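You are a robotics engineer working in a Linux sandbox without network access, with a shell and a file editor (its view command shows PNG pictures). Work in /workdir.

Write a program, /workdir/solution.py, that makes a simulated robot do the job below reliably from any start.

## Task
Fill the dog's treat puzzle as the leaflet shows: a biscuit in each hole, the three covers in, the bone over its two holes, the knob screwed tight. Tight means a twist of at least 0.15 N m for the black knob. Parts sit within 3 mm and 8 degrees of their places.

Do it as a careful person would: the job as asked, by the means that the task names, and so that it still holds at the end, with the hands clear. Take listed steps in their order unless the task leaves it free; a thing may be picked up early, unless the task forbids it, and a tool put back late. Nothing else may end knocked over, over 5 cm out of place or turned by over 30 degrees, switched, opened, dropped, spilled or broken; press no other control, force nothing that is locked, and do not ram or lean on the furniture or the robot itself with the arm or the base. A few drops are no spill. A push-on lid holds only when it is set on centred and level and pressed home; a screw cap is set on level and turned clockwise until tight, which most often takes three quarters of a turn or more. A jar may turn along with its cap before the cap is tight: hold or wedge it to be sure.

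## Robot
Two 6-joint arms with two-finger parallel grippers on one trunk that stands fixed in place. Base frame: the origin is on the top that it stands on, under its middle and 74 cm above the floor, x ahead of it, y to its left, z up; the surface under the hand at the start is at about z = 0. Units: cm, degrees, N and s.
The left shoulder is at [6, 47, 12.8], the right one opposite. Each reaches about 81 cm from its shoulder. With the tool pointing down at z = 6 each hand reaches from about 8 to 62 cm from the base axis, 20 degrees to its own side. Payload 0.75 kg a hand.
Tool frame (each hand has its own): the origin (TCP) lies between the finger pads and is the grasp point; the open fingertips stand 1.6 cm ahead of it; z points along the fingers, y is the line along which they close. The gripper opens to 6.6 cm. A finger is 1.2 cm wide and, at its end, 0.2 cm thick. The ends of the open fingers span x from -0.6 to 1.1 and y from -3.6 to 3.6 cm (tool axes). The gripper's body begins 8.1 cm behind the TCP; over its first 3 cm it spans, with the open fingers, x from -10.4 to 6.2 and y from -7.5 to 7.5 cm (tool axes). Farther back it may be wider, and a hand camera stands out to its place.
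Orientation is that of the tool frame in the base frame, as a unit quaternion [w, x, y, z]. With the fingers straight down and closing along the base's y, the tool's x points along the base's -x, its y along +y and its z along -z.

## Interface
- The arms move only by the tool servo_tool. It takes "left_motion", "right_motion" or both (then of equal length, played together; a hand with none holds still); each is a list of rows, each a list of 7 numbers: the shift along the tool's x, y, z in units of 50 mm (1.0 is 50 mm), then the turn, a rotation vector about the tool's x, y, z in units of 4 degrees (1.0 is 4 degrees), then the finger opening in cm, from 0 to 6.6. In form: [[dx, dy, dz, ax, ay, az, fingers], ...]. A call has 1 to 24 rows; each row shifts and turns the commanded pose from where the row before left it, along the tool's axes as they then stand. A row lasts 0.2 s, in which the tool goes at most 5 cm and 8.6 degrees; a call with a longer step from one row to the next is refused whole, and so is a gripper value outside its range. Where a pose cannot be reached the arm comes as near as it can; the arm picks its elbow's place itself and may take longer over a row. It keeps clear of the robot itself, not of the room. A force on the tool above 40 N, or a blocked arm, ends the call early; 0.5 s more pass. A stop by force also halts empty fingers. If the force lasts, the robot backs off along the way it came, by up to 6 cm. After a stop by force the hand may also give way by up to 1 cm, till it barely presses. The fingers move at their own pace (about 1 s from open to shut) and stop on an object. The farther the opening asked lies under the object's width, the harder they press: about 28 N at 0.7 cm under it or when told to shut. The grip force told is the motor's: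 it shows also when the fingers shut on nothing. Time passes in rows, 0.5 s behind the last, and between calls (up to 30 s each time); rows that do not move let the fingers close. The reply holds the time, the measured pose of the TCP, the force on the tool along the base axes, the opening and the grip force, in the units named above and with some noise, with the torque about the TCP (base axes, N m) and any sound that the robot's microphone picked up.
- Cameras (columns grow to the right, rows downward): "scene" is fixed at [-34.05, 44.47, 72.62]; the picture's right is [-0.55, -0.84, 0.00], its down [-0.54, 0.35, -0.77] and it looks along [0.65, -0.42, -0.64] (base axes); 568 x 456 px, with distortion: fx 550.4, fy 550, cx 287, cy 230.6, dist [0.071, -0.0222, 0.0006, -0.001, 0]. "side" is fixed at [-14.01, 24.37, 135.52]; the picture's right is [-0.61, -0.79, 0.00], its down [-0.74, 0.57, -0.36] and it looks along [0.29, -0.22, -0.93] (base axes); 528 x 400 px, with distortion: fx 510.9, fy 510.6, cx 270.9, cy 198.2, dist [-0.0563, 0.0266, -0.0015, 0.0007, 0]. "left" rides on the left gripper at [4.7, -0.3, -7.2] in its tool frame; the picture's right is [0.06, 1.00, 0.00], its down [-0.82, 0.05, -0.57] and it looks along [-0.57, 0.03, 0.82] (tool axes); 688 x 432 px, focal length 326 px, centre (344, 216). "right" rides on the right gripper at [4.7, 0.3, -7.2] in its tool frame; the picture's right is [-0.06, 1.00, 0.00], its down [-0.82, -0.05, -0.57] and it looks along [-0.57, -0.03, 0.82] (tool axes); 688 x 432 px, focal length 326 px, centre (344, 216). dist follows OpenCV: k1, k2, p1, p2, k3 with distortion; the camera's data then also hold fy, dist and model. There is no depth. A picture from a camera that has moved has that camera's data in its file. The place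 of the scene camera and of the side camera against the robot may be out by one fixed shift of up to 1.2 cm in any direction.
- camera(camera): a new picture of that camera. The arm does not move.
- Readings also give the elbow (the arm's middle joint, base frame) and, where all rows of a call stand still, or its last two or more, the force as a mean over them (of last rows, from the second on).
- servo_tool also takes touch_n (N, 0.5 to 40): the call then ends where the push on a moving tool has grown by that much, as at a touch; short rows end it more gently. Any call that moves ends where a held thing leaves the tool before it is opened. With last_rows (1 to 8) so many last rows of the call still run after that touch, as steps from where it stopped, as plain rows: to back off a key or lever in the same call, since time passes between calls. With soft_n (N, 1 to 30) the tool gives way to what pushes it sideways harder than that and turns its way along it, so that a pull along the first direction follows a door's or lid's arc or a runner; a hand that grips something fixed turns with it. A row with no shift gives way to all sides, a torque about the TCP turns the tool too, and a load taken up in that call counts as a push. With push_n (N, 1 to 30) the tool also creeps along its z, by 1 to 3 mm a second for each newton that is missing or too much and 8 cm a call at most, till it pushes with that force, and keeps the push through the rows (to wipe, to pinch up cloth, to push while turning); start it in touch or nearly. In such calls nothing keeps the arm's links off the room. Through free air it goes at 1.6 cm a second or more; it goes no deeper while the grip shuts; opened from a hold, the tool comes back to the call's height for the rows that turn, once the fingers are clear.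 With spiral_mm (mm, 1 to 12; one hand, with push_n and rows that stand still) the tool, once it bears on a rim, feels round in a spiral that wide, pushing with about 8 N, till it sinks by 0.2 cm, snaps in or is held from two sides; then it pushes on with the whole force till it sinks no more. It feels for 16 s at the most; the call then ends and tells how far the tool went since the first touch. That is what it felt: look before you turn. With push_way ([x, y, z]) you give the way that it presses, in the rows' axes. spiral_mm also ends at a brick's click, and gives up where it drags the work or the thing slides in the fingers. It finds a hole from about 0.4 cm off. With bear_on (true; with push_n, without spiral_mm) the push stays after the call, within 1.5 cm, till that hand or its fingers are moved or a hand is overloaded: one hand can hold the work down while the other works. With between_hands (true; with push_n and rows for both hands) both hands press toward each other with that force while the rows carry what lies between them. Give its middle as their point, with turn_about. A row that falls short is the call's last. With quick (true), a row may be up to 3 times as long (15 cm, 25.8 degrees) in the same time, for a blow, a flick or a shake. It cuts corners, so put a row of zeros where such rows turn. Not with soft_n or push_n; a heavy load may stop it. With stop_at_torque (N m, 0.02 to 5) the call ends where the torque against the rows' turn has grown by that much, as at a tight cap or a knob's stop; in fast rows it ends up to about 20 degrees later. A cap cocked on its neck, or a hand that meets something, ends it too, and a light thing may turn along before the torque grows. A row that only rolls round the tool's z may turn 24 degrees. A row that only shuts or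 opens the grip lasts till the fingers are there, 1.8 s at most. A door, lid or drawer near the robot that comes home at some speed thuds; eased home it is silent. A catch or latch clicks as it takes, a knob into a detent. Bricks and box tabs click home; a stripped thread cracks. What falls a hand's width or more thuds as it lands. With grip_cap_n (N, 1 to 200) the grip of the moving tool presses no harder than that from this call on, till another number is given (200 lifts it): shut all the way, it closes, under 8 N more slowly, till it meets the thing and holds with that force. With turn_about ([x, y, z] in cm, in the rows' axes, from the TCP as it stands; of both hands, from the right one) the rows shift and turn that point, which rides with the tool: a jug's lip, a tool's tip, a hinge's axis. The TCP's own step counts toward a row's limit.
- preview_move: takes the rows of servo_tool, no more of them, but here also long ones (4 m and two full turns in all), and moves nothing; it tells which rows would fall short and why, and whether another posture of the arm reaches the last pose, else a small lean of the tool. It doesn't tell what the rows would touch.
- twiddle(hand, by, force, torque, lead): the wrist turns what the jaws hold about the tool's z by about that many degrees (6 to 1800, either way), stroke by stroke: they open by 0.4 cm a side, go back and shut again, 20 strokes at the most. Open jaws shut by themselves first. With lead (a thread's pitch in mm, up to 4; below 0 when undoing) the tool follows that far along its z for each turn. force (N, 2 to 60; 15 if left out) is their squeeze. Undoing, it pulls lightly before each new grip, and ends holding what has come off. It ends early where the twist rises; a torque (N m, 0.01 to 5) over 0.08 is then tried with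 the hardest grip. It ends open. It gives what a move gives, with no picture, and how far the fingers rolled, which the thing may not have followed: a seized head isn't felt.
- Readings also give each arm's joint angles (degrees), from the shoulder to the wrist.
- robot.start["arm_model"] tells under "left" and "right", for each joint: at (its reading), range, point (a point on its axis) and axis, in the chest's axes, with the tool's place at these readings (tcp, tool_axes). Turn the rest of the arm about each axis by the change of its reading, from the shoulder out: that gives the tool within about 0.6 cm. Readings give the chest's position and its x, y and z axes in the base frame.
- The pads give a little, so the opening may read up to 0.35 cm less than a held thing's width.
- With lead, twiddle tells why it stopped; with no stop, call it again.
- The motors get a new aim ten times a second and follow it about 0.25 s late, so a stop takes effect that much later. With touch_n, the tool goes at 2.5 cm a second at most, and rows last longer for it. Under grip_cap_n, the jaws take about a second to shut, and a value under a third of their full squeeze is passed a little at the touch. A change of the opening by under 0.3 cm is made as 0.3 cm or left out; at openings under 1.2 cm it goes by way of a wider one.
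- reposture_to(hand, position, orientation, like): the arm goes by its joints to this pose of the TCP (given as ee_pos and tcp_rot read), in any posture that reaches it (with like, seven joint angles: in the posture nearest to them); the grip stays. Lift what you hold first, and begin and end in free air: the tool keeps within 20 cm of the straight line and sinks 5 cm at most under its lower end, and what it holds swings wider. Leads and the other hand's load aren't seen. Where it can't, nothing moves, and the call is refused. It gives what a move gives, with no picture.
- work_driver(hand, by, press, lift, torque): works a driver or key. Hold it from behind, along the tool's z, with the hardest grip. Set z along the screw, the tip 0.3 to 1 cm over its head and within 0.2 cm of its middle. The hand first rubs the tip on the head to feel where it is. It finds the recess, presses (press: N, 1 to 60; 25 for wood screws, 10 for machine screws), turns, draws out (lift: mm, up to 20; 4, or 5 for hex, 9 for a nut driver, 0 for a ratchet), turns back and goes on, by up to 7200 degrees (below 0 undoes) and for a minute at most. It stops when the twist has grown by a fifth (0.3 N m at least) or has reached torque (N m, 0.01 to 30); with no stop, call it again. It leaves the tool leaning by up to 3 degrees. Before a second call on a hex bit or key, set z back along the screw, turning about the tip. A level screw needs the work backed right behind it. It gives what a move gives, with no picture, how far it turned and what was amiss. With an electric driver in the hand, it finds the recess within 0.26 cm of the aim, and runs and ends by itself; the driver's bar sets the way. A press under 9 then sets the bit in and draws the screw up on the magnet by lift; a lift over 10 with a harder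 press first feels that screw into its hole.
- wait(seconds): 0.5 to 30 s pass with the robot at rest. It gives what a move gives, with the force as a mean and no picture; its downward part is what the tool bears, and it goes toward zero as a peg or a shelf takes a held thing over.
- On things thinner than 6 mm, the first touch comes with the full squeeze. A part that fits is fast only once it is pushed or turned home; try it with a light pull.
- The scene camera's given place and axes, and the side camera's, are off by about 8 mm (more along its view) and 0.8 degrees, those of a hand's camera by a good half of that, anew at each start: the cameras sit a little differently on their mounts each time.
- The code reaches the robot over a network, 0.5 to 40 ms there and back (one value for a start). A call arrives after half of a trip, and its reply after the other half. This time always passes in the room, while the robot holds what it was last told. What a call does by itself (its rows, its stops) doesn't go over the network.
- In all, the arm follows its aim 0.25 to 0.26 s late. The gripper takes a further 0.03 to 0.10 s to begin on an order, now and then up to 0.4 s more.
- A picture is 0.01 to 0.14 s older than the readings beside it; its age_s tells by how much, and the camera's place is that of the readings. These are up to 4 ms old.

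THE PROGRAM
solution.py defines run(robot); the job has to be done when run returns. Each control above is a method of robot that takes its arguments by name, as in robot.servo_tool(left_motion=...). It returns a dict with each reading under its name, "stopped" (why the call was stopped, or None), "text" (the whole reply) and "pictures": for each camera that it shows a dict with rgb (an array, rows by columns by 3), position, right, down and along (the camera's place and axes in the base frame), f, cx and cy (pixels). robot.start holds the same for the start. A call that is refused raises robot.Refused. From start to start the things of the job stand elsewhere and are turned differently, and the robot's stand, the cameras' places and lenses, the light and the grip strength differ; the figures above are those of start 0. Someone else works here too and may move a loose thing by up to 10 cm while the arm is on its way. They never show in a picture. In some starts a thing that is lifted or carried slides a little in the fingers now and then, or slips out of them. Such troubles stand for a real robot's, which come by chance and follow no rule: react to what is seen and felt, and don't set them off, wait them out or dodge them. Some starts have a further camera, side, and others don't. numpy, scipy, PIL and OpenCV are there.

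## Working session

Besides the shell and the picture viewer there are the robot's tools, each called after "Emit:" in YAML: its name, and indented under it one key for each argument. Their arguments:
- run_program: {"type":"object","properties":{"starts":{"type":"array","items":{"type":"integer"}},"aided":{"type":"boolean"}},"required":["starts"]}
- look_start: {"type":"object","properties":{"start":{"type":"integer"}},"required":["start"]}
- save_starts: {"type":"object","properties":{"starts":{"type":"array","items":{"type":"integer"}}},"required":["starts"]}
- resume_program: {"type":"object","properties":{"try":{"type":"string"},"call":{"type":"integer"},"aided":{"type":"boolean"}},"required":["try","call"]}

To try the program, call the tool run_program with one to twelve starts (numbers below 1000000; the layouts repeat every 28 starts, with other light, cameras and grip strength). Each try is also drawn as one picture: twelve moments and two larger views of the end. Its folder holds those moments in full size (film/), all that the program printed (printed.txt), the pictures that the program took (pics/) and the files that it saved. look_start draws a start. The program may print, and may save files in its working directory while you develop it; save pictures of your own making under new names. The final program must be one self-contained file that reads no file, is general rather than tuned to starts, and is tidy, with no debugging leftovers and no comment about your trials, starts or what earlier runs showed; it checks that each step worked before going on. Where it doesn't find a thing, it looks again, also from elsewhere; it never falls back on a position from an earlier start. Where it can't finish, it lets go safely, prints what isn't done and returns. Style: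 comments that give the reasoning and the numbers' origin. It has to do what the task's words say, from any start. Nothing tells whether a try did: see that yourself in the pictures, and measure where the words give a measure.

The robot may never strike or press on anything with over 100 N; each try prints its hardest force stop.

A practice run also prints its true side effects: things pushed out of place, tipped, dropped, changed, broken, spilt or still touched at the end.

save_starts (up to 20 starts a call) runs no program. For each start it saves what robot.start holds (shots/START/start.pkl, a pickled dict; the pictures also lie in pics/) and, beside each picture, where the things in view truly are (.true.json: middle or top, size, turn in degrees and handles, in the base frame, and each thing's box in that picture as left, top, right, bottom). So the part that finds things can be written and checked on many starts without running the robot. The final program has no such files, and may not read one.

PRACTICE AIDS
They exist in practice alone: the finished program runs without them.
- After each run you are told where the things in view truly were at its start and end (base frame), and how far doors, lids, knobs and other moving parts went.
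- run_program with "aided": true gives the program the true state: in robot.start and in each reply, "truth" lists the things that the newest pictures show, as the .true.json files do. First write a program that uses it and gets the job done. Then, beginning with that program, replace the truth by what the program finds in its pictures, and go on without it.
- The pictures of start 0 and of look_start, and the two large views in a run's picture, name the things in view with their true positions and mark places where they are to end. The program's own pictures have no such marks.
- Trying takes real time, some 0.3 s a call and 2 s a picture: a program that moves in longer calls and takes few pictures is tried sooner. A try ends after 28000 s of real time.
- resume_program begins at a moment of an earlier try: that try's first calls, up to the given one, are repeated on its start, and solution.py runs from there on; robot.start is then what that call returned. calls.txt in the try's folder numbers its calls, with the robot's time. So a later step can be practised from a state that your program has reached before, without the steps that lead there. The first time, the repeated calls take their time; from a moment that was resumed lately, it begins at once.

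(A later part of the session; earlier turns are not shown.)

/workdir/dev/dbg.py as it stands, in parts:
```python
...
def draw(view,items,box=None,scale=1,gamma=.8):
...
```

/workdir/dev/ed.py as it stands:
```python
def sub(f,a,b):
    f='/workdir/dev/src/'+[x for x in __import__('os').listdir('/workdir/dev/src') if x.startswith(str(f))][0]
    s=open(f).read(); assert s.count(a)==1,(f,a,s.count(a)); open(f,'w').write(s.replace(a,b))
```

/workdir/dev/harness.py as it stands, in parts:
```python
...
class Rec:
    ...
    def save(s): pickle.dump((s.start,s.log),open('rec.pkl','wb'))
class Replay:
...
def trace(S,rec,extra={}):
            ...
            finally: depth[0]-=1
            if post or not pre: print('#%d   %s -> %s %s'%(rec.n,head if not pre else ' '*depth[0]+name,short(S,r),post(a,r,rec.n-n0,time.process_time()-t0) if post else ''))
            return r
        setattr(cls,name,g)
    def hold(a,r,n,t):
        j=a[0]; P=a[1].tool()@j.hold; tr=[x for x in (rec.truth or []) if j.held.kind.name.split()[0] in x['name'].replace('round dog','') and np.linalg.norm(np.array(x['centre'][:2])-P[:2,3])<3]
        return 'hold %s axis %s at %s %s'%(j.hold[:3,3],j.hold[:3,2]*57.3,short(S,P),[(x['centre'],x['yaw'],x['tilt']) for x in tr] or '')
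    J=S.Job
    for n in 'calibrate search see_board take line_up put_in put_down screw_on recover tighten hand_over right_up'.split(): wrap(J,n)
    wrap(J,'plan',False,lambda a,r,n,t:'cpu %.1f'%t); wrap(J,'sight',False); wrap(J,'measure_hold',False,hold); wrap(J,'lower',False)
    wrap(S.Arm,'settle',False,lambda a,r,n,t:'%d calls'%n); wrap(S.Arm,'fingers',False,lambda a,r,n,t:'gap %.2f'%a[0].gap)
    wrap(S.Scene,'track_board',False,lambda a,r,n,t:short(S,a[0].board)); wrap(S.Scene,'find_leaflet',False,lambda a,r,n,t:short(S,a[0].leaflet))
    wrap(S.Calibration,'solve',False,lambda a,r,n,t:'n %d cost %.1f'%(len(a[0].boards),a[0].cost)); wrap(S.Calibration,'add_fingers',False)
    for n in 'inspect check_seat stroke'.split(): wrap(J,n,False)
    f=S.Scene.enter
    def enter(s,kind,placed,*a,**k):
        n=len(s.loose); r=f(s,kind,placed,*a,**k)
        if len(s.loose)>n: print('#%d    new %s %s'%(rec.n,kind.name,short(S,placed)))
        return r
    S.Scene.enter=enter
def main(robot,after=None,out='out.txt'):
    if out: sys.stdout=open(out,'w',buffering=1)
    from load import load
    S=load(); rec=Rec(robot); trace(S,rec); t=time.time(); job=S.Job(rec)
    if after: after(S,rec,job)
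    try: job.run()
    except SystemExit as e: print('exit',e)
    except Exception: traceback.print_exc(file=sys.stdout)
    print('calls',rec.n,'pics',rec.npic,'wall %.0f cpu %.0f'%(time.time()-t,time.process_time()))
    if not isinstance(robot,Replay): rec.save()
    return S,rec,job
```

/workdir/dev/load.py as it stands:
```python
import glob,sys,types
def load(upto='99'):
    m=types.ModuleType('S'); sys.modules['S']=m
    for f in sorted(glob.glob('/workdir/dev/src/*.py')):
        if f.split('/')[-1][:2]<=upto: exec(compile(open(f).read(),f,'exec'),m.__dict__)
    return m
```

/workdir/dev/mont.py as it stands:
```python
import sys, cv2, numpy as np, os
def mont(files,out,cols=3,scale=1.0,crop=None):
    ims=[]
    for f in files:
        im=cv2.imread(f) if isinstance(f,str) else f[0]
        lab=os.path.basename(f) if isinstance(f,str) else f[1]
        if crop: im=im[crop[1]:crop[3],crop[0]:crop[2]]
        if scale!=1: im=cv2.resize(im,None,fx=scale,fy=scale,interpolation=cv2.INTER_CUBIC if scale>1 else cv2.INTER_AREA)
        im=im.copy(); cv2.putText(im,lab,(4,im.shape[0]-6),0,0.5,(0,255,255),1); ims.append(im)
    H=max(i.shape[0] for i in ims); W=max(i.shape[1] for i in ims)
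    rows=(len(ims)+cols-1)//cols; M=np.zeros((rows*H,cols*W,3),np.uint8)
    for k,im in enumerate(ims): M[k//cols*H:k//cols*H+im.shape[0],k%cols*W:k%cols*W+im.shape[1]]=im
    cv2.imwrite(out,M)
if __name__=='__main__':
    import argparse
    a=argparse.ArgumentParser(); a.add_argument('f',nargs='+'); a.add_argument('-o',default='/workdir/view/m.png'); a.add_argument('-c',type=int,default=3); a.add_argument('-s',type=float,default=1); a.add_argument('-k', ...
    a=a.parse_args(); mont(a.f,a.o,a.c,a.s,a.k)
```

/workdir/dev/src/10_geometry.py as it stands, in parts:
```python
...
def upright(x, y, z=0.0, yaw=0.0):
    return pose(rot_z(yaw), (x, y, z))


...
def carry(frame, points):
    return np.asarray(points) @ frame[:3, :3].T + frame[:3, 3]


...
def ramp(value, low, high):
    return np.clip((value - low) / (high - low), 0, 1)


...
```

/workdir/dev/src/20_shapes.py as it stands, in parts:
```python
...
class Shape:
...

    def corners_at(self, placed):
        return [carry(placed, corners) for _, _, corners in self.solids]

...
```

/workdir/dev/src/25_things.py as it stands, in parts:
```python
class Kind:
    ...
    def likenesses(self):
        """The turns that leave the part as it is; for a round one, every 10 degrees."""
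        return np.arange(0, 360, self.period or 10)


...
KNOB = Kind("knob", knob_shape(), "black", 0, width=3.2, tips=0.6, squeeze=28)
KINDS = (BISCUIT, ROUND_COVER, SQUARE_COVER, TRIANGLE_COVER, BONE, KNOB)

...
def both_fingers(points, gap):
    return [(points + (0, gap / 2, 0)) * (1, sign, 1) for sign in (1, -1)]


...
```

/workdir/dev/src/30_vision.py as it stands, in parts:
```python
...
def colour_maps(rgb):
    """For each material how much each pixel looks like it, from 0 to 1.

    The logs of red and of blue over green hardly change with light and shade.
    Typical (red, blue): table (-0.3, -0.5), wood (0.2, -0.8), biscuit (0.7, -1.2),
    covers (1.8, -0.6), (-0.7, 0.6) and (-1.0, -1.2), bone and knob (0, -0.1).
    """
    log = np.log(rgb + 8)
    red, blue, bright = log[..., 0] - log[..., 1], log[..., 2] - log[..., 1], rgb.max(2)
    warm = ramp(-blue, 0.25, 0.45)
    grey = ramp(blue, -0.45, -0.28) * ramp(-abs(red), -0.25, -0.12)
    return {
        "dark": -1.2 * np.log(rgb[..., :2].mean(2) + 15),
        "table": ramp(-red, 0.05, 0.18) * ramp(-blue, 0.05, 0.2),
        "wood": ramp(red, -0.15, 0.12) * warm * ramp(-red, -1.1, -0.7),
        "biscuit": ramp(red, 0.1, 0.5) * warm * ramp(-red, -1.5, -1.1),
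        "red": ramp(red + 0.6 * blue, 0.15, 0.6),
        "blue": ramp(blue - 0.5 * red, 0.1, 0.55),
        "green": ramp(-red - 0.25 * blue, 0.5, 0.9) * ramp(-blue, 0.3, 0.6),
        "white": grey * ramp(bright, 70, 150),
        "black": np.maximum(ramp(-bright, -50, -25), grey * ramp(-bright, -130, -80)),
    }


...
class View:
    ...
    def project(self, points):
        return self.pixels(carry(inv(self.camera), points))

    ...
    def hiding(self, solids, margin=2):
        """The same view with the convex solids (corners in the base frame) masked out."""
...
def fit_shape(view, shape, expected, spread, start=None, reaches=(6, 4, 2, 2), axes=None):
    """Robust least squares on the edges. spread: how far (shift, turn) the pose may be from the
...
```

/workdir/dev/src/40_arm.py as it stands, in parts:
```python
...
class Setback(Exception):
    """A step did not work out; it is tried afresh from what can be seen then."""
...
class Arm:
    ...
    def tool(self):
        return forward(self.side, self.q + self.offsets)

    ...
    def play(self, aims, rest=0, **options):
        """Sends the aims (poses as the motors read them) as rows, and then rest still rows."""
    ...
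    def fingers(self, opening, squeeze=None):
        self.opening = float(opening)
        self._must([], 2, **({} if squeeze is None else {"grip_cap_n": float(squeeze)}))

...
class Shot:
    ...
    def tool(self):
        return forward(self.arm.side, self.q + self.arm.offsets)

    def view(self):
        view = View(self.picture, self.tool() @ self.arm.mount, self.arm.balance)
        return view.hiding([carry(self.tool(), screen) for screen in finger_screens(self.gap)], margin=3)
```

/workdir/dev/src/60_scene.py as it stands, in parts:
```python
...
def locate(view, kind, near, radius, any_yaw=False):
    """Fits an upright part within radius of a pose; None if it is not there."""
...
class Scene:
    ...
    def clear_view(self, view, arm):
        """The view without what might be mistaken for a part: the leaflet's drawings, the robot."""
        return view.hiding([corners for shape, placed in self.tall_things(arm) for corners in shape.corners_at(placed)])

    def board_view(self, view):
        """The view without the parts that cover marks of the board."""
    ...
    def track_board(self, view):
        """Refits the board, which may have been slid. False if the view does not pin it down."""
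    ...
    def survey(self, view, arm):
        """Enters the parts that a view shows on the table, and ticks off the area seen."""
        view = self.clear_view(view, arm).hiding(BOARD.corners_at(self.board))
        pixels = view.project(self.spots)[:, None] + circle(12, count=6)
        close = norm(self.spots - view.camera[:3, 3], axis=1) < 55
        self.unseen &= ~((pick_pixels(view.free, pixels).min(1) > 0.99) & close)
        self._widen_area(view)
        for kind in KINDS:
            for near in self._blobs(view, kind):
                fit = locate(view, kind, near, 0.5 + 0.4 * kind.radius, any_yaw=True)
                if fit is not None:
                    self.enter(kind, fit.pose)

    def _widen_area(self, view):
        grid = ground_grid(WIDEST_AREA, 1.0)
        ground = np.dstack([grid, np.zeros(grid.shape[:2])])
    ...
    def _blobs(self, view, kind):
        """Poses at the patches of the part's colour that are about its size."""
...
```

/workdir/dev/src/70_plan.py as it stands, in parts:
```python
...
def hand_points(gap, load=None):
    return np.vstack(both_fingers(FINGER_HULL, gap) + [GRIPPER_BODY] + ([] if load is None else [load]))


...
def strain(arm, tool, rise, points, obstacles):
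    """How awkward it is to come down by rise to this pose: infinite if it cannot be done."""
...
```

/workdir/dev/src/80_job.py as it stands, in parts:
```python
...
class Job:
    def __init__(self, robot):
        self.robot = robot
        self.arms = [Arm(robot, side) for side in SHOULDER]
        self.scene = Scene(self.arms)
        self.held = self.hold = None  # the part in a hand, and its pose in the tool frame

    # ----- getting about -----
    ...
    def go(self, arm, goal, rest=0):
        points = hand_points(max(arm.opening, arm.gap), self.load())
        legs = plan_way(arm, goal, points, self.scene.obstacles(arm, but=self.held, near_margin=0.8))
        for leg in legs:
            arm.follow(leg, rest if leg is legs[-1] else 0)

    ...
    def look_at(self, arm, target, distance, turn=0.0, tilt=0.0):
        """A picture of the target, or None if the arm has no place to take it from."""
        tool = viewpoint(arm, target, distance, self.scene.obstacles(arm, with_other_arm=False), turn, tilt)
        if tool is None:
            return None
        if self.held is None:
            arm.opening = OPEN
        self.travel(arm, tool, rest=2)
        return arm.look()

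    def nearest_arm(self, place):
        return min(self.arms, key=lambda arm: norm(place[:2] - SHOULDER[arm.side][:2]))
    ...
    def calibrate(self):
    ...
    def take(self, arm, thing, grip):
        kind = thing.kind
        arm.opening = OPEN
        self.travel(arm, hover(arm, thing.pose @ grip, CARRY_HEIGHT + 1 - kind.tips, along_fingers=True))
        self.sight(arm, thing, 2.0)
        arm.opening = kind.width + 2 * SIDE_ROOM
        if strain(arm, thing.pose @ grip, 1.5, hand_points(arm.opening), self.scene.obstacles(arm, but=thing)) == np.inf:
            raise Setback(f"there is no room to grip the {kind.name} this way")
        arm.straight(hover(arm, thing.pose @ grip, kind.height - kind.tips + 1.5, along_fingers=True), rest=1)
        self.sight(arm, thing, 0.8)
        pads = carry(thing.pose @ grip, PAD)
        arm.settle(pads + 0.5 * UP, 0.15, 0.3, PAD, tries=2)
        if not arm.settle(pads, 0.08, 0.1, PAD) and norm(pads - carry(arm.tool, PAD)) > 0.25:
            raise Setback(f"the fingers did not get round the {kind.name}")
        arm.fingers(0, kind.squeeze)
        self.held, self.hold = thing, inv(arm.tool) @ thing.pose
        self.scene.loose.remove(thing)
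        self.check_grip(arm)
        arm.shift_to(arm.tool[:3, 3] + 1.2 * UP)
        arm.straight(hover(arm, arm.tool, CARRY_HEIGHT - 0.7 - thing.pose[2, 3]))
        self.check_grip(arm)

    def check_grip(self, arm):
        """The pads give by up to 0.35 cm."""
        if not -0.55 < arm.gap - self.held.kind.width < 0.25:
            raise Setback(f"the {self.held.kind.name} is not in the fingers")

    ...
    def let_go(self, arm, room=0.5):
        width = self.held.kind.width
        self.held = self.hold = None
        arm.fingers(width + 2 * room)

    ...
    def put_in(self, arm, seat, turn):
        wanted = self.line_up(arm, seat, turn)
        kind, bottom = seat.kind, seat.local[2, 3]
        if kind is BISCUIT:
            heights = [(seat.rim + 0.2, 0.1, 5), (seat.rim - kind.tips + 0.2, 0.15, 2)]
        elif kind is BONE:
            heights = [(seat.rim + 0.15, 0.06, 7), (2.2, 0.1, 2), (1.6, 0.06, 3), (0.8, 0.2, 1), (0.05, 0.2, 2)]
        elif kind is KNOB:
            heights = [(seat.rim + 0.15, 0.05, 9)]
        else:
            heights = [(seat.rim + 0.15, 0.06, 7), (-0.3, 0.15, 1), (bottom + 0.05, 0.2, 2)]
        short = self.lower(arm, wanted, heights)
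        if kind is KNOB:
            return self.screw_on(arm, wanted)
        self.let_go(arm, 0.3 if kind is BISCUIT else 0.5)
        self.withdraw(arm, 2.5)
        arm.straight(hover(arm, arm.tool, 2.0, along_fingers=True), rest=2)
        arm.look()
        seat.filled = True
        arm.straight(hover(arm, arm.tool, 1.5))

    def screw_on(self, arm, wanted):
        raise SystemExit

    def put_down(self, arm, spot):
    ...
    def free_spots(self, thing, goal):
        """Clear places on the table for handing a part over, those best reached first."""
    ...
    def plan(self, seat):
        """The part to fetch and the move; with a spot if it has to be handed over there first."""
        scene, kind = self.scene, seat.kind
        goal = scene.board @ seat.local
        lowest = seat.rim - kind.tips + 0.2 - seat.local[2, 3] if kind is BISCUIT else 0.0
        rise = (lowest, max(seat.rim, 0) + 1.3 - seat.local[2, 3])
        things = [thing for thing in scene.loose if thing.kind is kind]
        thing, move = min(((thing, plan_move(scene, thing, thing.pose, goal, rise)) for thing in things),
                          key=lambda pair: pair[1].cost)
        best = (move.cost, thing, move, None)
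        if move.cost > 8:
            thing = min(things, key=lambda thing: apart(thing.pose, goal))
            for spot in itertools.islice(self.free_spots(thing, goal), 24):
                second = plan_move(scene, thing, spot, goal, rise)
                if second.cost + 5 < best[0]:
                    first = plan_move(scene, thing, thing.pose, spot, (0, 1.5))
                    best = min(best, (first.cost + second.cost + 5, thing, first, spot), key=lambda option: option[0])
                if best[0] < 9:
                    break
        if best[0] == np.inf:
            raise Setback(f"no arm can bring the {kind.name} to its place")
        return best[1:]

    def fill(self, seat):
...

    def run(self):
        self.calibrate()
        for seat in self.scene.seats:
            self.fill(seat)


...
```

```bash
cd /workdir/dev; cat > v5.py <<'E'
import harness,sys,pickle,numpy as np,cv2,io,contextlib
from load import load
S=load(); import dbg; from mont import mont
rb=harness.Replay('/workdir/runs/010_start1'); job=S.Job(rb); shots=[]
f=S.Arm.look
def look(s): r=f(s); shots.append(r); return r
S.Arm.look=look
job.calibrate(); ims=[]
print(job.scene.area)
for i,sh in enumerate(shots):
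    v=sh.view(); 
    for name,P in (('tri',(21.2,-34.1,1)),('head',(42.3,-15.8,3.0)),('bis',(29.2,30.1,1.5)),('bis',(16.4,28.6,1.5))):
        p=v.project(np.array(P)); 
        if (p>20).all() and p[0]<668 and p[1]<412 and v.free[int(p[1]),int(p[0])]:
            x,y=int(p[0]),int(p[1]); rgb=v.shade[y-1:y+2,x-1:x+2].mean((0,1))**2-2; l=np.log(rgb+8)
            if name!='tri': print(i,name,rgb,l[0]-l[1],l[2]-l[1])
            else:
                a=np.pad(dbg.img(v),((40,40),(40,40),(0,0)))[y:y+80,x:x+80]; m=np.pad(v.maps['green'],40)[y:y+80,x:x+80]
                ims+=[(a,str(i)),(np.dstack([m*255]*3).astype(np.uint8),'g')]
                vv=job.scene.clear_view(v,sh.arm); print(i,'tri',vv.free[y,x],[(n[:2,3],getattr(S.locate(vv,S.TRIANGLE_COVER,n,1.7,True),'score',None)) for n in job.scene._blobs(vv,S.TRIANGLE_COVER)])
mont(ims,'/workdir/view/m1.png',4,3)
E
OMP_NUM_THREADS=1 python v5.py
```

```text
[[ -8. -55.]
 [ 75.  73.]]
1 head [218.62 161.78  69.32] 0.28878355 -0.7865248
2 tri 0.0 []
2 head [230.53 162.    63.21] 0.33870554 -0.8701682
3 head [205.58 151.41  66.75] 0.29253244 -0.7573633
3 bis [150.47  69.96  16.78] 0.7093406 -1.1463621
4 tri 1.0 []
4 head [210.93 157.2   68.27] 0.28154898 -0.7729311
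7 tri 0.0 []
7 head [216.94 166.55  81.45] 0.25361872 -0.66849184
10 head [232.84 165.47  66.42] 0.32811117 -0.8463292
11 bis [195.97  97.25  29.78] 0.6616626 -1.0244389
11 bis [209.62 104.49  29.61] 0.6599064 -1.0956342
12 bis [205.68 103.24  28.94] 0.6528044 -1.1022894
13 bis [186.17  92.09  27.3 ] 0.66271687 -1.0420277
13 bis [199.5  100.25  28.64] 0.65073776 -1.0831501
14 bis [215.88 106.78  33.08] 0.6681309 -1.0273528
14 bis [235.21 119.83  33.76] 0.6432438 -1.1187603
16 bis [200.28 101.87  33.17] 0.6395445 -0.9817114
16 bis [213.81 106.12  29.95] 0.66457844 -1.1008742
```

```bash
cd /workdir/dev; python - <<'E'
from ed import sub
sub(30,'"biscuit": ramp(red, 0.1, 0.5)','"biscuit": ramp(red, 0.3, 0.55)')
sub(25,'KINDS = (BISCUIT, ROUND_COVER, SQUARE_COVER, TRIANGLE_COVER, BONE, KNOB)','KINDS = (ROUND_COVER, SQUARE_COVER, TRIANGLE_COVER, BONE, KNOB, BISCUIT)')
sub(60,'''                    self.enter(kind, fit.pose)
''','''                    self.enter(kind, fit.pose)
                    if kind is not BISCUIT:  # a cover's handle might pass for a biscuit, the bone's hole for the knob
                        view = view.hiding(kind.shape.corners_at(fit.pose), 0)
''')
sub(80,'''        lowest = seat.rim - kind.tips + 0.2 - seat.local[2, 3] if kind is BISCUIT else 0.0
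''','''        # The fingertips go a little way into the recesses, which have room for them.
        lowest = 0.2 - kind.tips - seat.local[2, 3] if kind is BISCUIT else 0.0
''')
E
cat > v6.py <<'E'
import harness,sys
S,rec,job=harness.main(harness.Replay(sys.argv[1]),out=None)
E
OMP_NUM_THREADS=1 python v6.py /workdir/runs/010_start1 | tail -18
```

```text
#41    fingers 2.50 -> None gap 2.56
#42    add_fingers _ -> True 
#42    solve  -> [19.69 2.51 3.50|-96.3 0.0] n 15 cost 34.3
#42    find_leaflet (_ _ _ _ _ _) -> None [52.00 2.00 0.00|-8.0 0.0]
#42    new bone [57.08 32.78 0.18|-10.9 0.6]
#42    new knob [36.59 9.12 -0.10|0.0 0.2]
#42    new round cover [42.30 -15.86 -0.15|0.0 0.2]
#42    new square cover [27.01 -21.99 -0.01|18.6 0.2]
#42    new biscuit [29.22 30.08 -0.17|0.0 0.0]
#42    new biscuit [16.43 28.62 -0.08|-0.0 0.1]
#42    new biscuit [18.12 42.13 -0.04|0.0 0.1]
#42    new biscuit [28.30 39.79 -0.03|-0.0 0.1]
#42    new biscuit [32.39 45.43 -0.08|-0.0 0.2]
#42 t82 search biscuit [19.69  2.51  3.5 ]
#42   plan biscuit under the round cover -> (biscuit[32.39 45.43 -0.08|-0.0 0.0] move(2.1 left tilt 0 turn 20) None) cpu 0.8
#42 t82 take L biscuit[32.39 45.43 -0.08|-0.0 0.0] [0.30 0.00 2.44|0.0 180.0]
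exit end of log
calls 42 pics 19 wall 12 cpu 12
```

Emit:
run_program:
  starts: [1]
  aided: true

```text
start 1: the program ran to its end; ended at 87 s after 44 calls; force stops 0; side effects: none; picture: runs/011_start1/film.png
truly, at the start (base frame, cm): treat puzzle board middle [20.2, 2.6, 3.2], turned -96.0 degrees; round dog biscuit middle [29.5, 30.2, 0.8], turned 17.0 degrees; round dog biscuit middle [28.6, 39.9, 0.8], turned 0.0 degrees; round dog biscuit middle [18.4, 42.2, 0.8], turned 154.0 degrees; round dog biscuit middle [16.8, 28.7, 0.8], turned 98.0 degrees; round dog biscuit middle [32.6, 45.5, 0.8], turned -79.0 degrees; round cover middle [42.8, -15.6, 1.7], turned -157.0 degrees; square cover middle [27.7, -22.0, 1.7], turned 19.0 degrees; triangle cover middle [21.7, -34.0, 1.7], turned -177.0 degrees; wooden bone middle [57.6, 33.1, 0.8], turned 169.0 degrees; black knob middle [37.0, 9.3, 1.1], turned 130.0 degrees; leaflet middle [61.3, -0.2, 13.3], turned -96.0 degrees
truly, at the end (base frame, cm): treat puzzle board middle [20.2, 2.6, 3.2], turned -96.0 degrees; round dog biscuit middle [29.5, 30.2, 0.8], turned 17.0 degrees; round dog biscuit middle [28.6, 39.9, 0.8], turned 0.0 degrees; round dog biscuit middle [18.4, 42.2, 0.8], turned 154.0 degrees; round dog biscuit middle [16.8, 28.7, 0.8], turned 98.0 degrees; round dog biscuit middle [32.1, 40.5, 0.8], turned -78.0 degrees; round cover middle [42.8, -15.6, 1.7], turned -157.0 degrees; square cover middle [27.7, -22.0, 1.7], turned 19.0 degrees; triangle cover middle [21.7, -34.0, 1.7], turned -177.0 degrees; wooden bone middle [57.6, 33.1, 0.8], turned 169.0 degrees; black knob middle [37.0, 9.3, 1.1], turned 130.0 degrees
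```

```bash
cd /workdir/dev; python - <<'E'
from ed import sub
sub(20,'''    def corners_at(self, placed):''','''    def above(self, height):
        """The shape without the edges under a height, which are hidden while it sits in a hole."""
        upper = copy.copy(self)
        upper.samples = {key: value[self.samples["point"][:, 2] > height] for key, value in self.samples.items()}
        return upper

    def corners_at(self, placed):''')
sub(80,'''        self.held = self.hold = None  # the part in a hand, and its pose in the tool frame
''','''        self.holder = self.held = self.hold = None  # an arm, the part in its hand, and its pose in the tool frame
''')
sub(80,'''        points = hand_points(max(arm.opening, arm.gap), self.load())''','''        points = hand_points(max(arm.opening, arm.gap), self.load() if arm is self.holder else None)''')
sub(80,'''        self.held, self.hold = thing, inv(arm.tool) @ thing.pose
''','''        self.holder, self.held, self.hold = arm, thing, inv(arm.tool) @ thing.pose
''')
sub(80,'''    def check_grip(self, arm):
        """The pads give by up to 0.35 cm."""
        if not -0.55 < arm.gap - self.held.kind.width < 0.25:
''','''    def gripping(self, arm):
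        """The pads give by up to 0.35 cm."""
        return -0.55 < arm.gap - self.held.kind.width < 0.25

    def check_grip(self, arm):
        if not self.gripping(arm):
''')
sub(80,'''        self.held = self.hold = None
        arm.fingers(''','''        self.holder = self.held = self.hold = None
        arm.fingers(''')
sub(80,'''            heights = [(seat.rim + 0.2, 0.1, 5), (seat.rim - kind.tips + 0.2, 0.15, 2)]''','''            tips = carry(inv(self.hold), np.vstack(both_fingers(FINGER_HULL, kind.width)))[:, 2].min()
            heights = [(seat.rim + 0.2, 0.1, 5), (seat.rim - tips + 0.2, 0.15, 2)]''')
sub(80,'''        arm.look()
        seat.filled = True
''','''        self.check_seat(arm.look().view(), seat)
        seat.filled = True
''')
sub(80,'''    def screw_on(self''','''    def check_seat(self, view, seat):
        kind, scene = seat.kind, self.scene
        scene.track_board(view)
        shape = kind.shape.above(1.2 if kind is BISCUIT else 0.7) if seat.local[2, 3] < 0 else kind.shape
        fit = fit_shape(view, shape, scene.board @ seat.local, [0.3, 0.3, 0.5, 6, 6, 5 if kind.period else 0.1])
        return Fit(inv(scene.board @ seat.local) @ fit.pose, fit.score, fit.count)

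    def screw_on(self''')
sub(80,'''    def run(self):
        self.calibrate()
        for seat in self.scene.seats:
            self.fill(seat)
''','''    def set_aside(self, arm):
        """Puts the held part on the table, to take it afresh."""
        thing = self.held
        thing.pose = arm.tool @ self.hold
        obstacles = self.scene.obstacles(arm, with_other_arm=False)
        points = hand_points(thing.kind.width + 2 * SIDE_ROOM)
        for spot in self.free_spots(thing, thing.pose):
            turn = min(thing.kind.likenesses(),
                       key=lambda turn: strain(arm, spot @ upright(0, 0, 0, turn) @ inv(self.hold), 1.5, points, obstacles))
            spot = spot @ upright(0, 0, 0, turn)
            if strain(arm, spot @ inv(self.hold), 1.5, points, obstacles) < 6:
                return self.put_down(arm, spot)
        raise Setback(f"there is no place to put the {thing.kind.name} down")

    def recover(self):
        """After a setback: frees the hands, and notes where a lost part has to be looked for."""
        scene, arm = self.scene, self.holder
        if arm is not None:
            arm.play([], 4)
            if self.gripping(arm):
                self.set_aside(arm)
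            else:
                scene.unseen |= norm(scene.spots[:, :2] - arm.tool[:2, 3], axis=1) < 25
                self.lost_at = arm.tool[:3, 3]
                self.let_go(arm)
                arm.look()
                raise SystemExit("lost")

    def run(self):
        self.calibrate()
        for seat in self.scene.seats:
            for _ in range(5):
                try:
                    self.recover()
                    self.fill(seat)
                    break
                except Setback:
                    pass
''')
E
sed -i 's/take line_up put_in put_down screw_on recover/take line_up put_in put_down screw_on set_aside/' harness.py
```

```text
(no output)
```

Emit:
run_program:
  starts: [1]
  aided: true

```text
start 1: the program ran to its end; ended at 399 s after 317 calls; force stops 0; side effects: tp knob is still touched; picture: runs/012_start1/film.png
truly, at the start (base frame, cm): treat puzzle board middle [20.2, 2.6, 3.2], turned -96.0 degrees; round dog biscuit middle [29.5, 30.2, 0.8], turned 17.0 degrees; round dog biscuit middle [28.6, 39.9, 0.8], turned 0.0 degrees; round dog biscuit middle [18.4, 42.2, 0.8], turned 154.0 degrees; round dog biscuit middle [16.8, 28.7, 0.8], turned 98.0 degrees; round dog biscuit middle [32.6, 45.5, 0.8], turned -79.0 degrees; round cover middle [42.8, -15.6, 1.7], turned -157.0 degrees; square cover middle [27.7, -22.0, 1.7], turned 19.0 degrees; triangle cover middle [21.7, -34.0, 1.7], turned -177.0 degrees; wooden bone middle [57.6, 33.1, 0.8], turned 169.0 degrees; black knob middle [37.0, 9.3, 1.1], turned 130.0 degrees; leaflet middle [61.3, -0.2, 13.3], turned -96.0 degrees
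truly, at the end (base frame, cm): treat puzzle board middle [20.1, 2.8, 3.2], turned -95.0 degrees; round dog biscuit middle [14.4, -6.2, 1.8], turned -28.0 degrees; round dog biscuit middle [16.8, 12.2, 1.8], turned -57.0 degrees; round dog biscuit middle [24.6, -2.6, 1.8], turned 105.0 degrees; round dog biscuit middle [25.6, 6.9, 1.8], turned 92.0 degrees; round dog biscuit middle [15.9, 3.0, 1.8], turned -156.0 degrees; round cover middle [16.8, 12.4, 4.4], turned -105.0 degrees; square cover middle [16.0, 3.1, 4.4], turned 84.0 degrees; triangle cover middle [15.0, -6.0, 4.4], turned -95.0 degrees; wooden bone middle [25.1, 2.3, 4.3], turned 85.0 degrees; black knob middle [25.1, 2.1, 7.5], turned 100.0 degrees; leaflet middle [61.3, -0.2, 13.3], turned -96.0 degrees
```

```bash
cd /workdir; sed -n '38,400p' runs/012_start1/out.txt | grep -v 'settle' | cut -c1-190 | sed 's/  */ /g' | head -150; grep settle runs/012_start1/out.txt | awk '{print $(NF-2),$(NF-1)}' | sort | uniq -c | tr '\n' ';'; tail -1 runs/012_start1/out.txt
```

```text
#47 fingers 0 12 -> None gap 2.27
#49 t91 put_in L biscuit under the round cover _
#49 t91 line_up L biscuit under the round cover _
#51 measure_hold _ -> None hold [ 0.19 -0.01 2.33] axis [ 0.65 -0.24 -57.3 ] at [16.69 12.23 8.30|-56.1 1.1] [([17.1, 12.3, 9.2], -57.0, 1)]
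#51 track_board _ -> True [19.69 2.55 3.43|-96.2 0.0]
#54 measure_hold _ -> None hold [ 0.23 -0.02 2.23] axis [ 0.57 -0.09 -57.3 ] at [16.57 12.03 4.23|-56.1 0.1] [([16.9, 12.0, 5.0], -57.0, 0)]
#54 track_board _ -> True [19.75 2.52 3.40|-96.1 0.2]
#56 lower L _ ((-0.60 0.10 5) (-1.04 0.15 2)) -> 0.03 
#57 fingers 3.00 -> None gap 2.97
#60 track_board _ -> True [19.69 2.54 3.42|-96.2 0.0]
#60 check_seat _ biscuit under the round cover -> fit[0.09 -0.02 0.11|-0.0 2.5] s0.81 n52 
#61 t104 search biscuit [19.69 2.54 3.42]
#61 plan biscuit under the square cover -> (biscuit[32.36 45.36 -0.08|-0.0 0.0] move(2.1 left tilt 0 turn 20) None) cpu 0.5
#61 t104 take L biscuit[32.36 45.36 -0.08|-0.0 0.0] [0.30 0.00 2.44|0.0 180.0]
#63 sight L biscuit[32.36 45.36 -0.08|-0.0 0.0] 2.00 -> None 
#65 sight L biscuit[32.38 45.34 -0.03|-0.0 0.0] 0.80 -> None 
#69 fingers 0 12 -> None gap 2.27
#71 t118 put_in L biscuit under the square cover _
#71 t118 line_up L biscuit under the square cover _
#73 measure_hold _ -> None hold [ 0.27 -0.02 2.43] axis [ 0.33 0.26 -57.3 ] at [16.14 2.95 8.14|-75.8 1.2] [([16.6, 3.0, 8.9], -155.0, 1)]
#73 track_board _ -> True [19.67 2.53 3.46|-96.1 0.1]
#78 measure_hold _ -> None hold [ 0.3 -0.02 2.35] axis [ 0.44 0.34 -57.3 ] at [15.47 2.78 4.23|-76.0 0.7] [([15.9, 2.8, 4.9], -155.0, 1)]
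#78 track_board _ -> True [19.70 2.51 3.48|-96.2 0.1]
#81 lower L _ ((-0.60 0.10 5) (-1.15 0.15 2)) -> 0.04 
#82 fingers 3.00 -> None gap 2.95
#85 track_board _ -> True [19.68 2.49 3.47|-96.1 0.1]
#85 check_seat _ biscuit under the square cover -> fit[0.07 -0.08 0.09|-0.0 2.2] s0.77 n49 
#86 t134 search biscuit [19.68 2.49 3.47]
#86 plan biscuit under the triangle cover -> (biscuit[29.24 30.15 0.03|0.0 0.0] move(2.0 left tilt 0 turn 50) None) cpu 0.3
#86 t134 take L biscuit[29.24 30.15 0.03|0.0 0.0] [0.26 -0.15 2.44|0.0 180.0]
#88 sight L biscuit[29.24 30.15 0.03|0.0 0.0] 2.00 -> None 
#90 sight L biscuit[29.22 30.13 -0.12|0.0 0.0] 0.80 -> None 
#97 fingers 0 12 -> None gap 2.27
#99 t149 put_in L biscuit under the triangle cover _
#99 t149 line_up L biscuit under the triangle cover _
#101 measure_hold _ -> None hold [0.34 0.01 2.45] axis [ 0.68 -0.76 -57.29] at [13.92 -6.34 7.95|-46.6 1.9] [([14.4, -6.3, 8.7], -30.0, 1)]
#101 track_board _ -> True [19.67 2.48 3.49|-96.1 0.1]
#104 measure_hold _ -> None hold [ 0.34 -0.02 2.42] axis [ 0.86 -0.4 -57.29] at [13.98 -6.27 4.18|-45.6 0.2] [([14.5, -6.2, 4.9], -29.0, 1)]
#104 track_board _ -> True [19.69 2.48 3.51|-96.1 0.2]
#107 lower L _ ((-0.60 0.10 5) (-1.22 0.15 2)) -> 0.04 
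#108 fingers 3.00 -> None gap 2.97
#111 track_board _ -> True [19.69 2.49 3.52|-96.2 0.2]
#111 check_seat _ biscuit under the triangle cover -> fit[0.14 -0.04 0.09|-0.0 2.5] s0.72 n46 
#112 t164 search biscuit [19.69 2.49 3.52]
#112 plan biscuit under the bone -> (biscuit[16.47 28.84 -0.14|-0.0 0.0] move(2.4 left tilt 0 turn 90) None) cpu 0.2
#112 t164 take L biscuit[16.47 28.84 -0.14|-0.0 0.0] [0.15 -0.26 2.44|0.0 180.0]
#114 sight L biscuit[16.47 28.84 -0.14|-0.0 0.0] 2.00 -> None 
#116 sight L biscuit[16.43 28.64 -0.17|-0.0 0.0] 0.80 -> None 
#121 fingers 0 12 -> None gap 2.27
#123 t177 put_in L biscuit under the bone _
#123 t177 line_up L biscuit under the bone _
#125 measure_hold _ -> None hold [0.41 0.01 2.41] axis [ 0.98 -0.68 -57.29] at [25.00 6.68 8.20|-6.9 1.5] [([25.4, 6.7, 8.9], 91.0, 1)]
#125 track_board _ -> True [19.70 2.50 3.51|-96.3 0.1]
#128 measure_hold _ -> None hold [ 0.44 -0.02 2.37] axis [ 0.68 -0.28 -57.3 ] at [25.20 6.52 4.19|-6.3 0.6] [([25.6, 6.6, 4.8], 91.0, 0)]
#128 track_board _ -> True [19.71 2.49 3.55|-96.3 0.2]
#130 lower L _ ((0.20 0.10 5) (-0.36 0.15 2)) -> -0.00 
#131 fingers 3.00 -> None gap 2.97
#134 track_board _ -> True [19.71 2.52 3.49|-96.3 0.1]
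#134 check_seat _ biscuit under the bone -> fit[0.09 0.00 -0.46|-0.0 4.1] s0.77 n49 
#135 t188 search biscuit [19.71 2.52 3.49]
#135 plan biscuit under the bone -> (biscuit[18.16 42.42 -0.11|0.0 0.0] move(4.8 left tilt -8 turn 50) None) cpu 0.1
#135 t188 take L biscuit[18.16 42.42 -0.11|0.0 0.0] [0.46 -0.17 2.44|-20.0 172.0]
#137 sight L biscuit[18.16 42.42 -0.11|0.0 0.0] 2.00 -> None 
#139 sight L biscuit[18.13 42.16 -0.22|0.0 0.0] 0.80 -> None 
#142 fingers 0 12 -> None gap 2.27
#144 t201 put_in L biscuit under the bone _
#144 t201 line_up L biscuit under the bone _
#146 measure_hold _ -> None hold [ 0.18 -0.03 2.28] axis [ 8.23 -0.15 -56.71] at [24.57 -2.95 7.77|-46.1 1.7] [([25.1, -2.9, 8.4], 108.0, 1)]
#146 track_board _ -> True [19.71 2.48 3.50|-96.4 0.1]
#151 measure_hold _ -> None hold [ 0.19 -0.02 2.33] axis [ 7.47 -0.05 -56.81] at [24.26 -2.92 4.05|-46.1 0.5] [([24.7, -2.9, 4.7], 108.0, 1)]
#151 track_board _ -> True [19.71 2.50 3.57|-96.3 0.1]
#156 lower L _ ((0.20 0.10 5) (-0.29 0.15 2)) -> 0.00 
#157 fingers 3.00 -> None gap 2.95
#160 track_board _ -> True [19.69 2.52 3.53|-96.3 0.1]
#160 check_seat _ biscuit under the bone -> fit[0.09 -0.03 -0.51|-0.0 2.9] s0.73 n47 
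#161 t218 search round cover [19.69 2.52 3.53]
#161 plan round cover -> (round cover[42.40 -15.81 -0.15|0.0 0.0] move(1.4 right tilt 8 turn 150) None) cpu 0.1
#161 t218 take R round cover[42.40 -15.81 -0.15|0.0 0.0] [0.09 0.05 3.57|30.0 172.0]
#164 sight R round cover[42.40 -15.81 -0.15|0.0 0.0] 2.00 -> None 
#166 sight R round cover[42.45 -15.53 0.24|0.0 0.0] 0.80 -> None 
#169 fingers 0 20 -> None gap 1.96
#171 t234 put_in R round cover _
#171 t234 line_up R round cover _
#173 measure_hold _ -> None hold [0.58 0.03 3.55] axis [ -7.34 -0.29 -56.83] at [16.67 11.63 8.41|53.6 0.8] [([17.2, 11.6, 10.2], -104.0, 1)]
#173 track_board _ -> True [19.57 2.51 3.50|-96.4 0.1]
#177 measure_hold _ -> None hold [0.59 0.02 3.48] axis [ -6.99 -0.2 -56.87] at [16.59 12.12 4.34|53.5 0.3] [([17.1, 12.2, 6.0], -104.0, 1)]
#177 track_board _ -> True [19.67 2.45 3.49|-95.9 0.1]
#187 lower R _ ((0.15 0.06 7) (-0.30 0.15 1) (-0.75 0.20 2)) -> 0.21 
#188 fingers 3.10 -> None gap 3.08
#191 track_board _ -> False [19.67 2.45 3.49|-95.9 0.1]
#191 check_seat _ round cover -> fit[-0.15 -0.02 0.08|0.0 0.7] s0.77 n83 
#192 t254 search square cover [19.67 2.45 3.49]
#196 track_board _ -> True [19.59 2.58 3.47|-96.3 0.2]
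#196 new square cover [26.92 -21.84 0.06|18.2 0.2]
#196 new triangle cover [20.88 -33.51 -0.08|59.1 0.1]
#196 plan square cover -> (square cover[26.92 -21.84 0.06|18.2 0.0] move(0.1 right tilt 0 turn 180) None) cpu 0.0
#196 t265 take R square cover[26.92 -21.84 0.06|18.2 0.0] [0.30 0.05 3.49|0.0 180.0]
#199 sight R square cover[26.92 -21.84 0.06|18.2 0.0] 2.00 -> None 
#201 sight R square cover[27.25 -21.96 0.14|18.1 0.0] 0.80 -> None 
#204 fingers 0 20 -> None gap 1.96
#206 t280 put_in R square cover _
#206 t280 line_up R square cover _
#208 measure_hold _ -> None hold [0.29 0.02 3.46] axis [ 0.99 -0.17 -57.29] at [15.59 3.00 8.03|83.6 0.5] [([16.1, 3.0, 9.7], 84.0, 0)]
#208 track_board _ -> True [19.65 2.50 3.49|-96.4 0.2]
#213 measure_hold _ -> None hold [0.29 0.02 3.44] axis [ 1.14 -0.15 -57.29] at [15.61 2.91 4.19|83.2 0.7] [([16.1, 3.0, 5.9], 84.0, 1)]
#213 track_board _ -> True [19.70 2.48 3.48|-96.3 0.2]
#217 lower R _ ((0.15 0.06 7) (-0.30 0.15 1) (-0.75 0.20 2)) -> 0.05 
#218 fingers 3.10 -> None gap 3.08
#221 track_board _ -> False [19.70 2.48 3.48|-96.3 0.2]
#221 check_seat _ square cover -> fit[0.08 0.04 0.07|-0.5 0.4] s0.95 n106 
#222 t295 search triangle cover [19.7 2.48 3.48]
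#222 plan triangle cover -> (triangle cover[20.88 -33.51 -0.08|59.1 0.0] move(2.0 right tilt -8 turn 240) None) cpu 0.1
#222 t295 take R triangle cover[20.88 -33.51 -0.08|59.1 0.0] [0.38 -0.32 3.49|-40.0 172.0]
#224 sight R triangle cover[20.88 -33.51 -0.08|59.1 0.0] 2.00 -> None 
#226 sight R triangle cover[21.23 -33.47 0.13|61.9 0.0] 0.80 -> None 
#230 fingers 0 20 -> None gap 1.96
#232 t308 put_in R triangle cover _
#232 t308 line_up R triangle cover _
#234 measure_hold _ -> None hold [-0.19 0.02 3.56] axis [ 8.99 -0.02 -56.59] at [14.22 -6.23 7.82|143.5 1.2] [([15.1, -6.2, 9.6], -96.0, 1)]
#234 track_board _ -> True [19.79 2.43 3.48|-96.4 0.1]
#238 measure_hold _ -> None hold [-0.19 0.03 3.56] axis [ 8.92 -0.26 -56.6 ] at [14.12 -6.28 4.04|143.8 0.6] [([15.0, -6.2, 5.8], -96.0, 0)]
#238 track_board _ -> True [19.85 2.45 3.47|-96.5 0.1]
#244 lower R _ ((0.15 0.06 7) (-0.30 0.15 1) (-0.75 0.20 2)) -> 0.11 
#245 fingers 3.10 -> None gap 3.10
#248 track_board _ -> False [19.85 2.45 3.47|-96.5 0.1]
#248 check_seat _ triangle cover -> fit[0.01 0.02 0.09|-0.1 0.3] s0.83 n91 
#249 t323 search bone [19.85 2.45 3.47]
#249 plan bone -> (bone[57.00 33.00 0.24|-10.8 0.0] move(10.8 left tilt 32 turn 0) None) cpu 0.4
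#249 t323 take L bone[57.00 33.00 0.24|-10.8 0.0] [-0.48 0.00 2.30|0.0 148.0]
#252 sight L bone[57.00 33.00 0.24|-10.8 0.0] 2.00 -> None 
#254 sight L bone[57.19 32.89 0.36|-10.9 0.0] 0.80 -> None 
#258 fingers 0 28 -> None gap 3.55
#260 t339 put_in L bone _
#260 t339 line_up L bone _
#264 measure_hold _ -> None hold [ 0.72 -0.06 2.08] axis [-31.14 1.31 -48.09] at [25.12 1.81 8.49|-96.1 1.9] [([25.6, 2.0, 9.0], 84.0, 1)]
#264 track_board _ -> False [19.85 2.45 3.47|-96.5 0.1]
#264 t345 see_board L
#267 track_board _ -> False [19.85 2.45 3.47|-96.5 0.1]
#269 track_board _ -> True [19.52 2.53 3.53|-96.3 0.1]
#272 measure_hold _ -> None hold [ 0.65 -0.03 2.2 ] axis [-31.04 0.5 -48.16] at [24.53 1.77 7.42|-96.6 0.8] [([25.0, 2.1, 8.0], 84.0, 1)]
#272 track_board _ -> True [19.65 2.21 3.62|-95.9 0.1]
#276 measure_hold _ -> None hold [ 0.64 -0.03 2.22] axis [-31. 0.4 -48.19] at [24.62 1.51 7.25|-96.1 1.3] [([25.1, 1.9, 7.9], 84.0, 1)]
#276 track_board _ -> True [19.65 2.23 3.62|-96.0 0.2]
#287 lower L _ ((3.05 0.06 7) (2.20 0.10 2) (1.60 0.06 3) (0.80 0.20 1) (0.05 0.20 2)) -> -0.22 
#288 fingers 4.60 -> None gap 4.64
#291 track_board _ -> False [19.65 2.23 3.62|-96.0 0.2]
#291 check_seat _ bone -> fit[-0.26 -0.01 0.11|0.4 0.4] s0.73 n74 
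#292 t375 search knob [19.65 2.23 3.62]
#292 plan knob -> (knob[36.43 9.21 -0.09|0.0 0.0] move(0.8 left tilt 0 turn 80) None) cpu 0.1
#292 t375 take L knob[36.43 9.21 -0.09|0.0 0.0] [0.19 -0.23 2.39|0.0 180.0]
      2 False 1;      4 False 2;      2 False 3;      1 False 7;     27 True 1;     10 True 2;      7 True 3;      1 True 4;      1 True 5;calls 317 pics 73 wall 533 cpu 17
```

View /workdir/runs/012_start1/film.png

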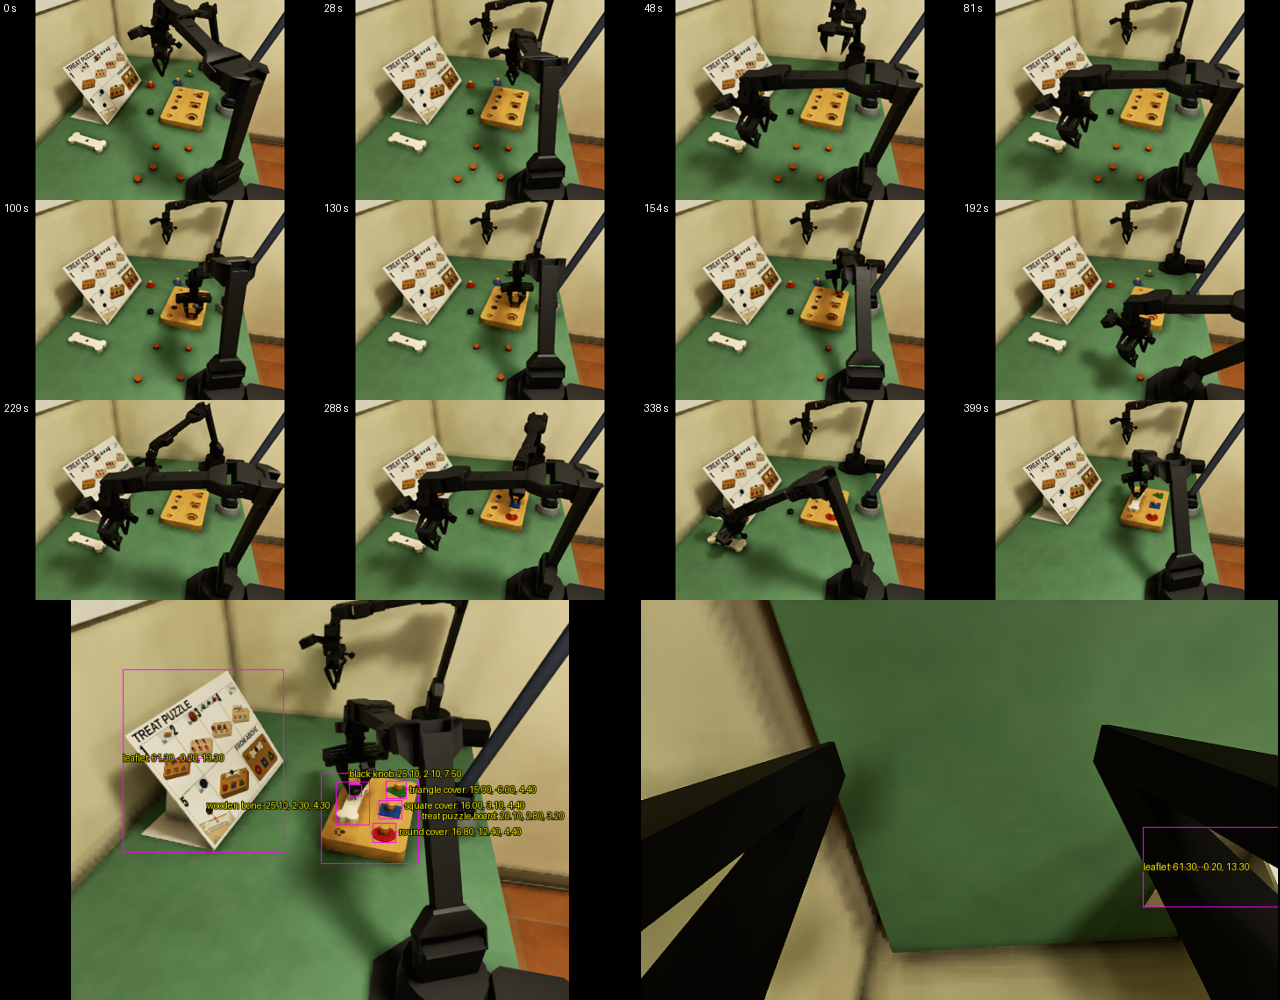

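```bash
cd /workdir/dev
python - <<'E'
s=open('harness.py').read()
s=s.replace('''def main(robot,after=None,out='out.txt'):''','''def dump(S,job,f):
    class P(pickle.Pickler):
        def persistent_id(s,o):
            if isinstance(o,S.Kind): return ('kind',o.name)
            if isinstance(o,(Rec,Replay)): return ('robot',)
    P(open(f,'wb')).dump(job)
def restore(S,rec,f):
    class U(pickle.Unpickler):
        def persistent_load(s,p): return rec if p[0]=='robot' else next(k for k in S.KINDS if k.name==p[1])
    return U(open(f,'rb')).load()
def checkpoints(S,rec,d):
    os.makedirs(d,exist_ok=True)
    for n in ('fill','put_in','screw_on','recover'):
        def mk(f):
            def g(job,*a,**k):
                if not os.path.exists(f'{d}/{rec.n}.pkl') or isinstance(rec._r,Replay): dump(S,job,f'{d}/{rec.n}.pkl')
                return f(job,*a,**k)
            return g
        setattr(S.Job,n,mk(getattr(S.Job,n)))
def resume(robot,run,n,fn,out='out.txt'):
    if out: sys.stdout=open(out,'w',buffering=1)
    from load import load
    S=load(); rec=Rec(robot); rec.n=n; trace(S,rec); job=restore(S,rec,f'/workdir/runs/{run}/ck/{n}.pkl'); t=time.time()
    if not isinstance(robot,Replay): checkpoints(S,rec,'ck')
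    try: fn(S,rec,job)
    except SystemExit as e: print('exit',e)
    except Exception: traceback.print_exc(file=sys.stdout)
    print('calls',rec.n,'pics',rec.npic,'wall %.0f cpu %.0f'%(time.time()-t,time.process_time()))
    if not isinstance(robot,Replay): rec.save()
    return S,rec,job
def main(robot,after=None,out='out.txt'):''')
s=s.replace("    if after: after(S,rec,job)\n","    checkpoints(S,rec,robot.d+'/ck' if isinstance(robot,Replay) else 'ck')\n    if after: after(S,rec,job)\n")
s=s.replace("s.i=0\n","s.i=0; s.d=d\n")
open('harness.py','w').write(s)
E
cat > v7.py <<'E'
import harness,sys,io,contextlib
ims=[]
def after(S,rec,job):
    import dbg
    f=S.Scene.track_board
    def tb(s,view):
        r=f(s,view)
        if rec.n in (264,276,291,54,134) or rec.n>303:
            items=[(S.BOARD,s.board)]
            im=dbg.draw(s.board_view(view),items)
            ims.append((im,'%d %s'%(rec.n,r)))
        return r
    S.Scene.track_board=tb
with contextlib.redirect_stdout(io.StringIO()) as o: S,rec,job=harness.main(harness.Replay(sys.argv[1]),after,out=None)
print(o.getvalue()[-1800:])
from mont import mont
mont(ims[1:7],'/workdir/view/m1.png',2)
E
OMP_NUM_THREADS=1 python v7.py /workdir/runs/012_start1 | cut -c1-200; ls ../runs/012_start1/ck
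```

```text
ers 4.60 -> None gap 4.64
#291     track_board _ -> False [19.65 2.23 3.62|-96.0 0.2]
#291    check_seat _ bone -> fit[-0.26 -0.01 0.11|0.4 0.4] s0.73 n74 
#292 t375 search knob [19.65  2.23  3.62]
#292   plan knob -> (knob[36.43 9.21 -0.09|0.0 0.0] move(0.8 left tilt 0 turn 80) None) cpu 0.1
#292 t375 take L knob[36.43 9.21 -0.09|0.0 0.0] [0.19 -0.23 2.39|0.0 180.0]
#294    sight L knob[36.43 9.21 -0.09|0.0 0.0] 2.00 -> None 
#296    new knob [43.99 14.99 0.01|-0.0 0.3]
#296 SETBACK in sight: the knob is not where it was
#296 t380 search knob [19.65  2.23  3.62]
#296   plan knob -> (knob[43.99 14.99 0.01|-0.0 0.0] move(0.4 left tilt 0 turn 60) None) cpu 0.0
#296 t380 take L knob[43.99 14.99 0.01|-0.0 0.0] [0.26 -0.15 2.39|0.0 180.0]
#299    sight L knob[43.99 14.99 0.01|-0.0 0.0] 2.00 -> None 
#301    sight L knob[44.01 15.00 0.06|-0.0 0.0] 0.80 -> None 
#302    settle [44.04 14.99  1.55] 0.15 0.30 [0.3  0.   1.39] -> True 1 calls
#305    settle [44.04 14.99  1.05] 0.08 0.10 [0.3  0.   1.39] -> True 3 calls
#306    fingers 0 28 -> None gap 3.06
#308 t392 put_in L knob _
#308 t392  line_up L knob _
#310     measure_hold _ -> None hold [ 0.36 -0.01  2.35] axis [  1.03  -0.19 -57.29] at [24.76 1.46 8.77|-36.0 1.0] [([25.2, 1.6, 9.8], 99.0, 1)]
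#310     track_board _ -> True [19.58 2.81 3.69|-95.7 0.0]
#313     settle [24.56  2.31  7.29] 0.10 0.20 [ 0.36 -0.01  2.35] -> True 2 calls
#314     measure_hold _ -> None hold [ 0.37 -0.01  2.34] axis [  0.8   -0.08 -57.29] at [24.53 2.16 7.22|-35.4 0.4] [([25.0, 2.2, 8.3], 100.0, 1)]
#314     track_board _ -> True [19.66 2.60 3.51|-95.5 0.2]
#317     settle [24.65  2.11  6.55] 0.05 0.08 [ 0.37 -0.01  2.34] 9 -> True 3 calls
#317    lower L _ ((3.05 0.05 9)) -> -0.06 
#317 t399  screw_on L _
exit 
calls 317 pics 73 wall 17 cpu 17

112.pkl
123.pkl
135.pkl
144.pkl
161.pkl
171.pkl
192.pkl
206.pkl
222.pkl
232.pkl
249.pkl
260.pkl
292.pkl
296.pkl
308.pkl
317.pkl
39.pkl
49.pkl
61.pkl
71.pkl
86.pkl
99.pkl
```

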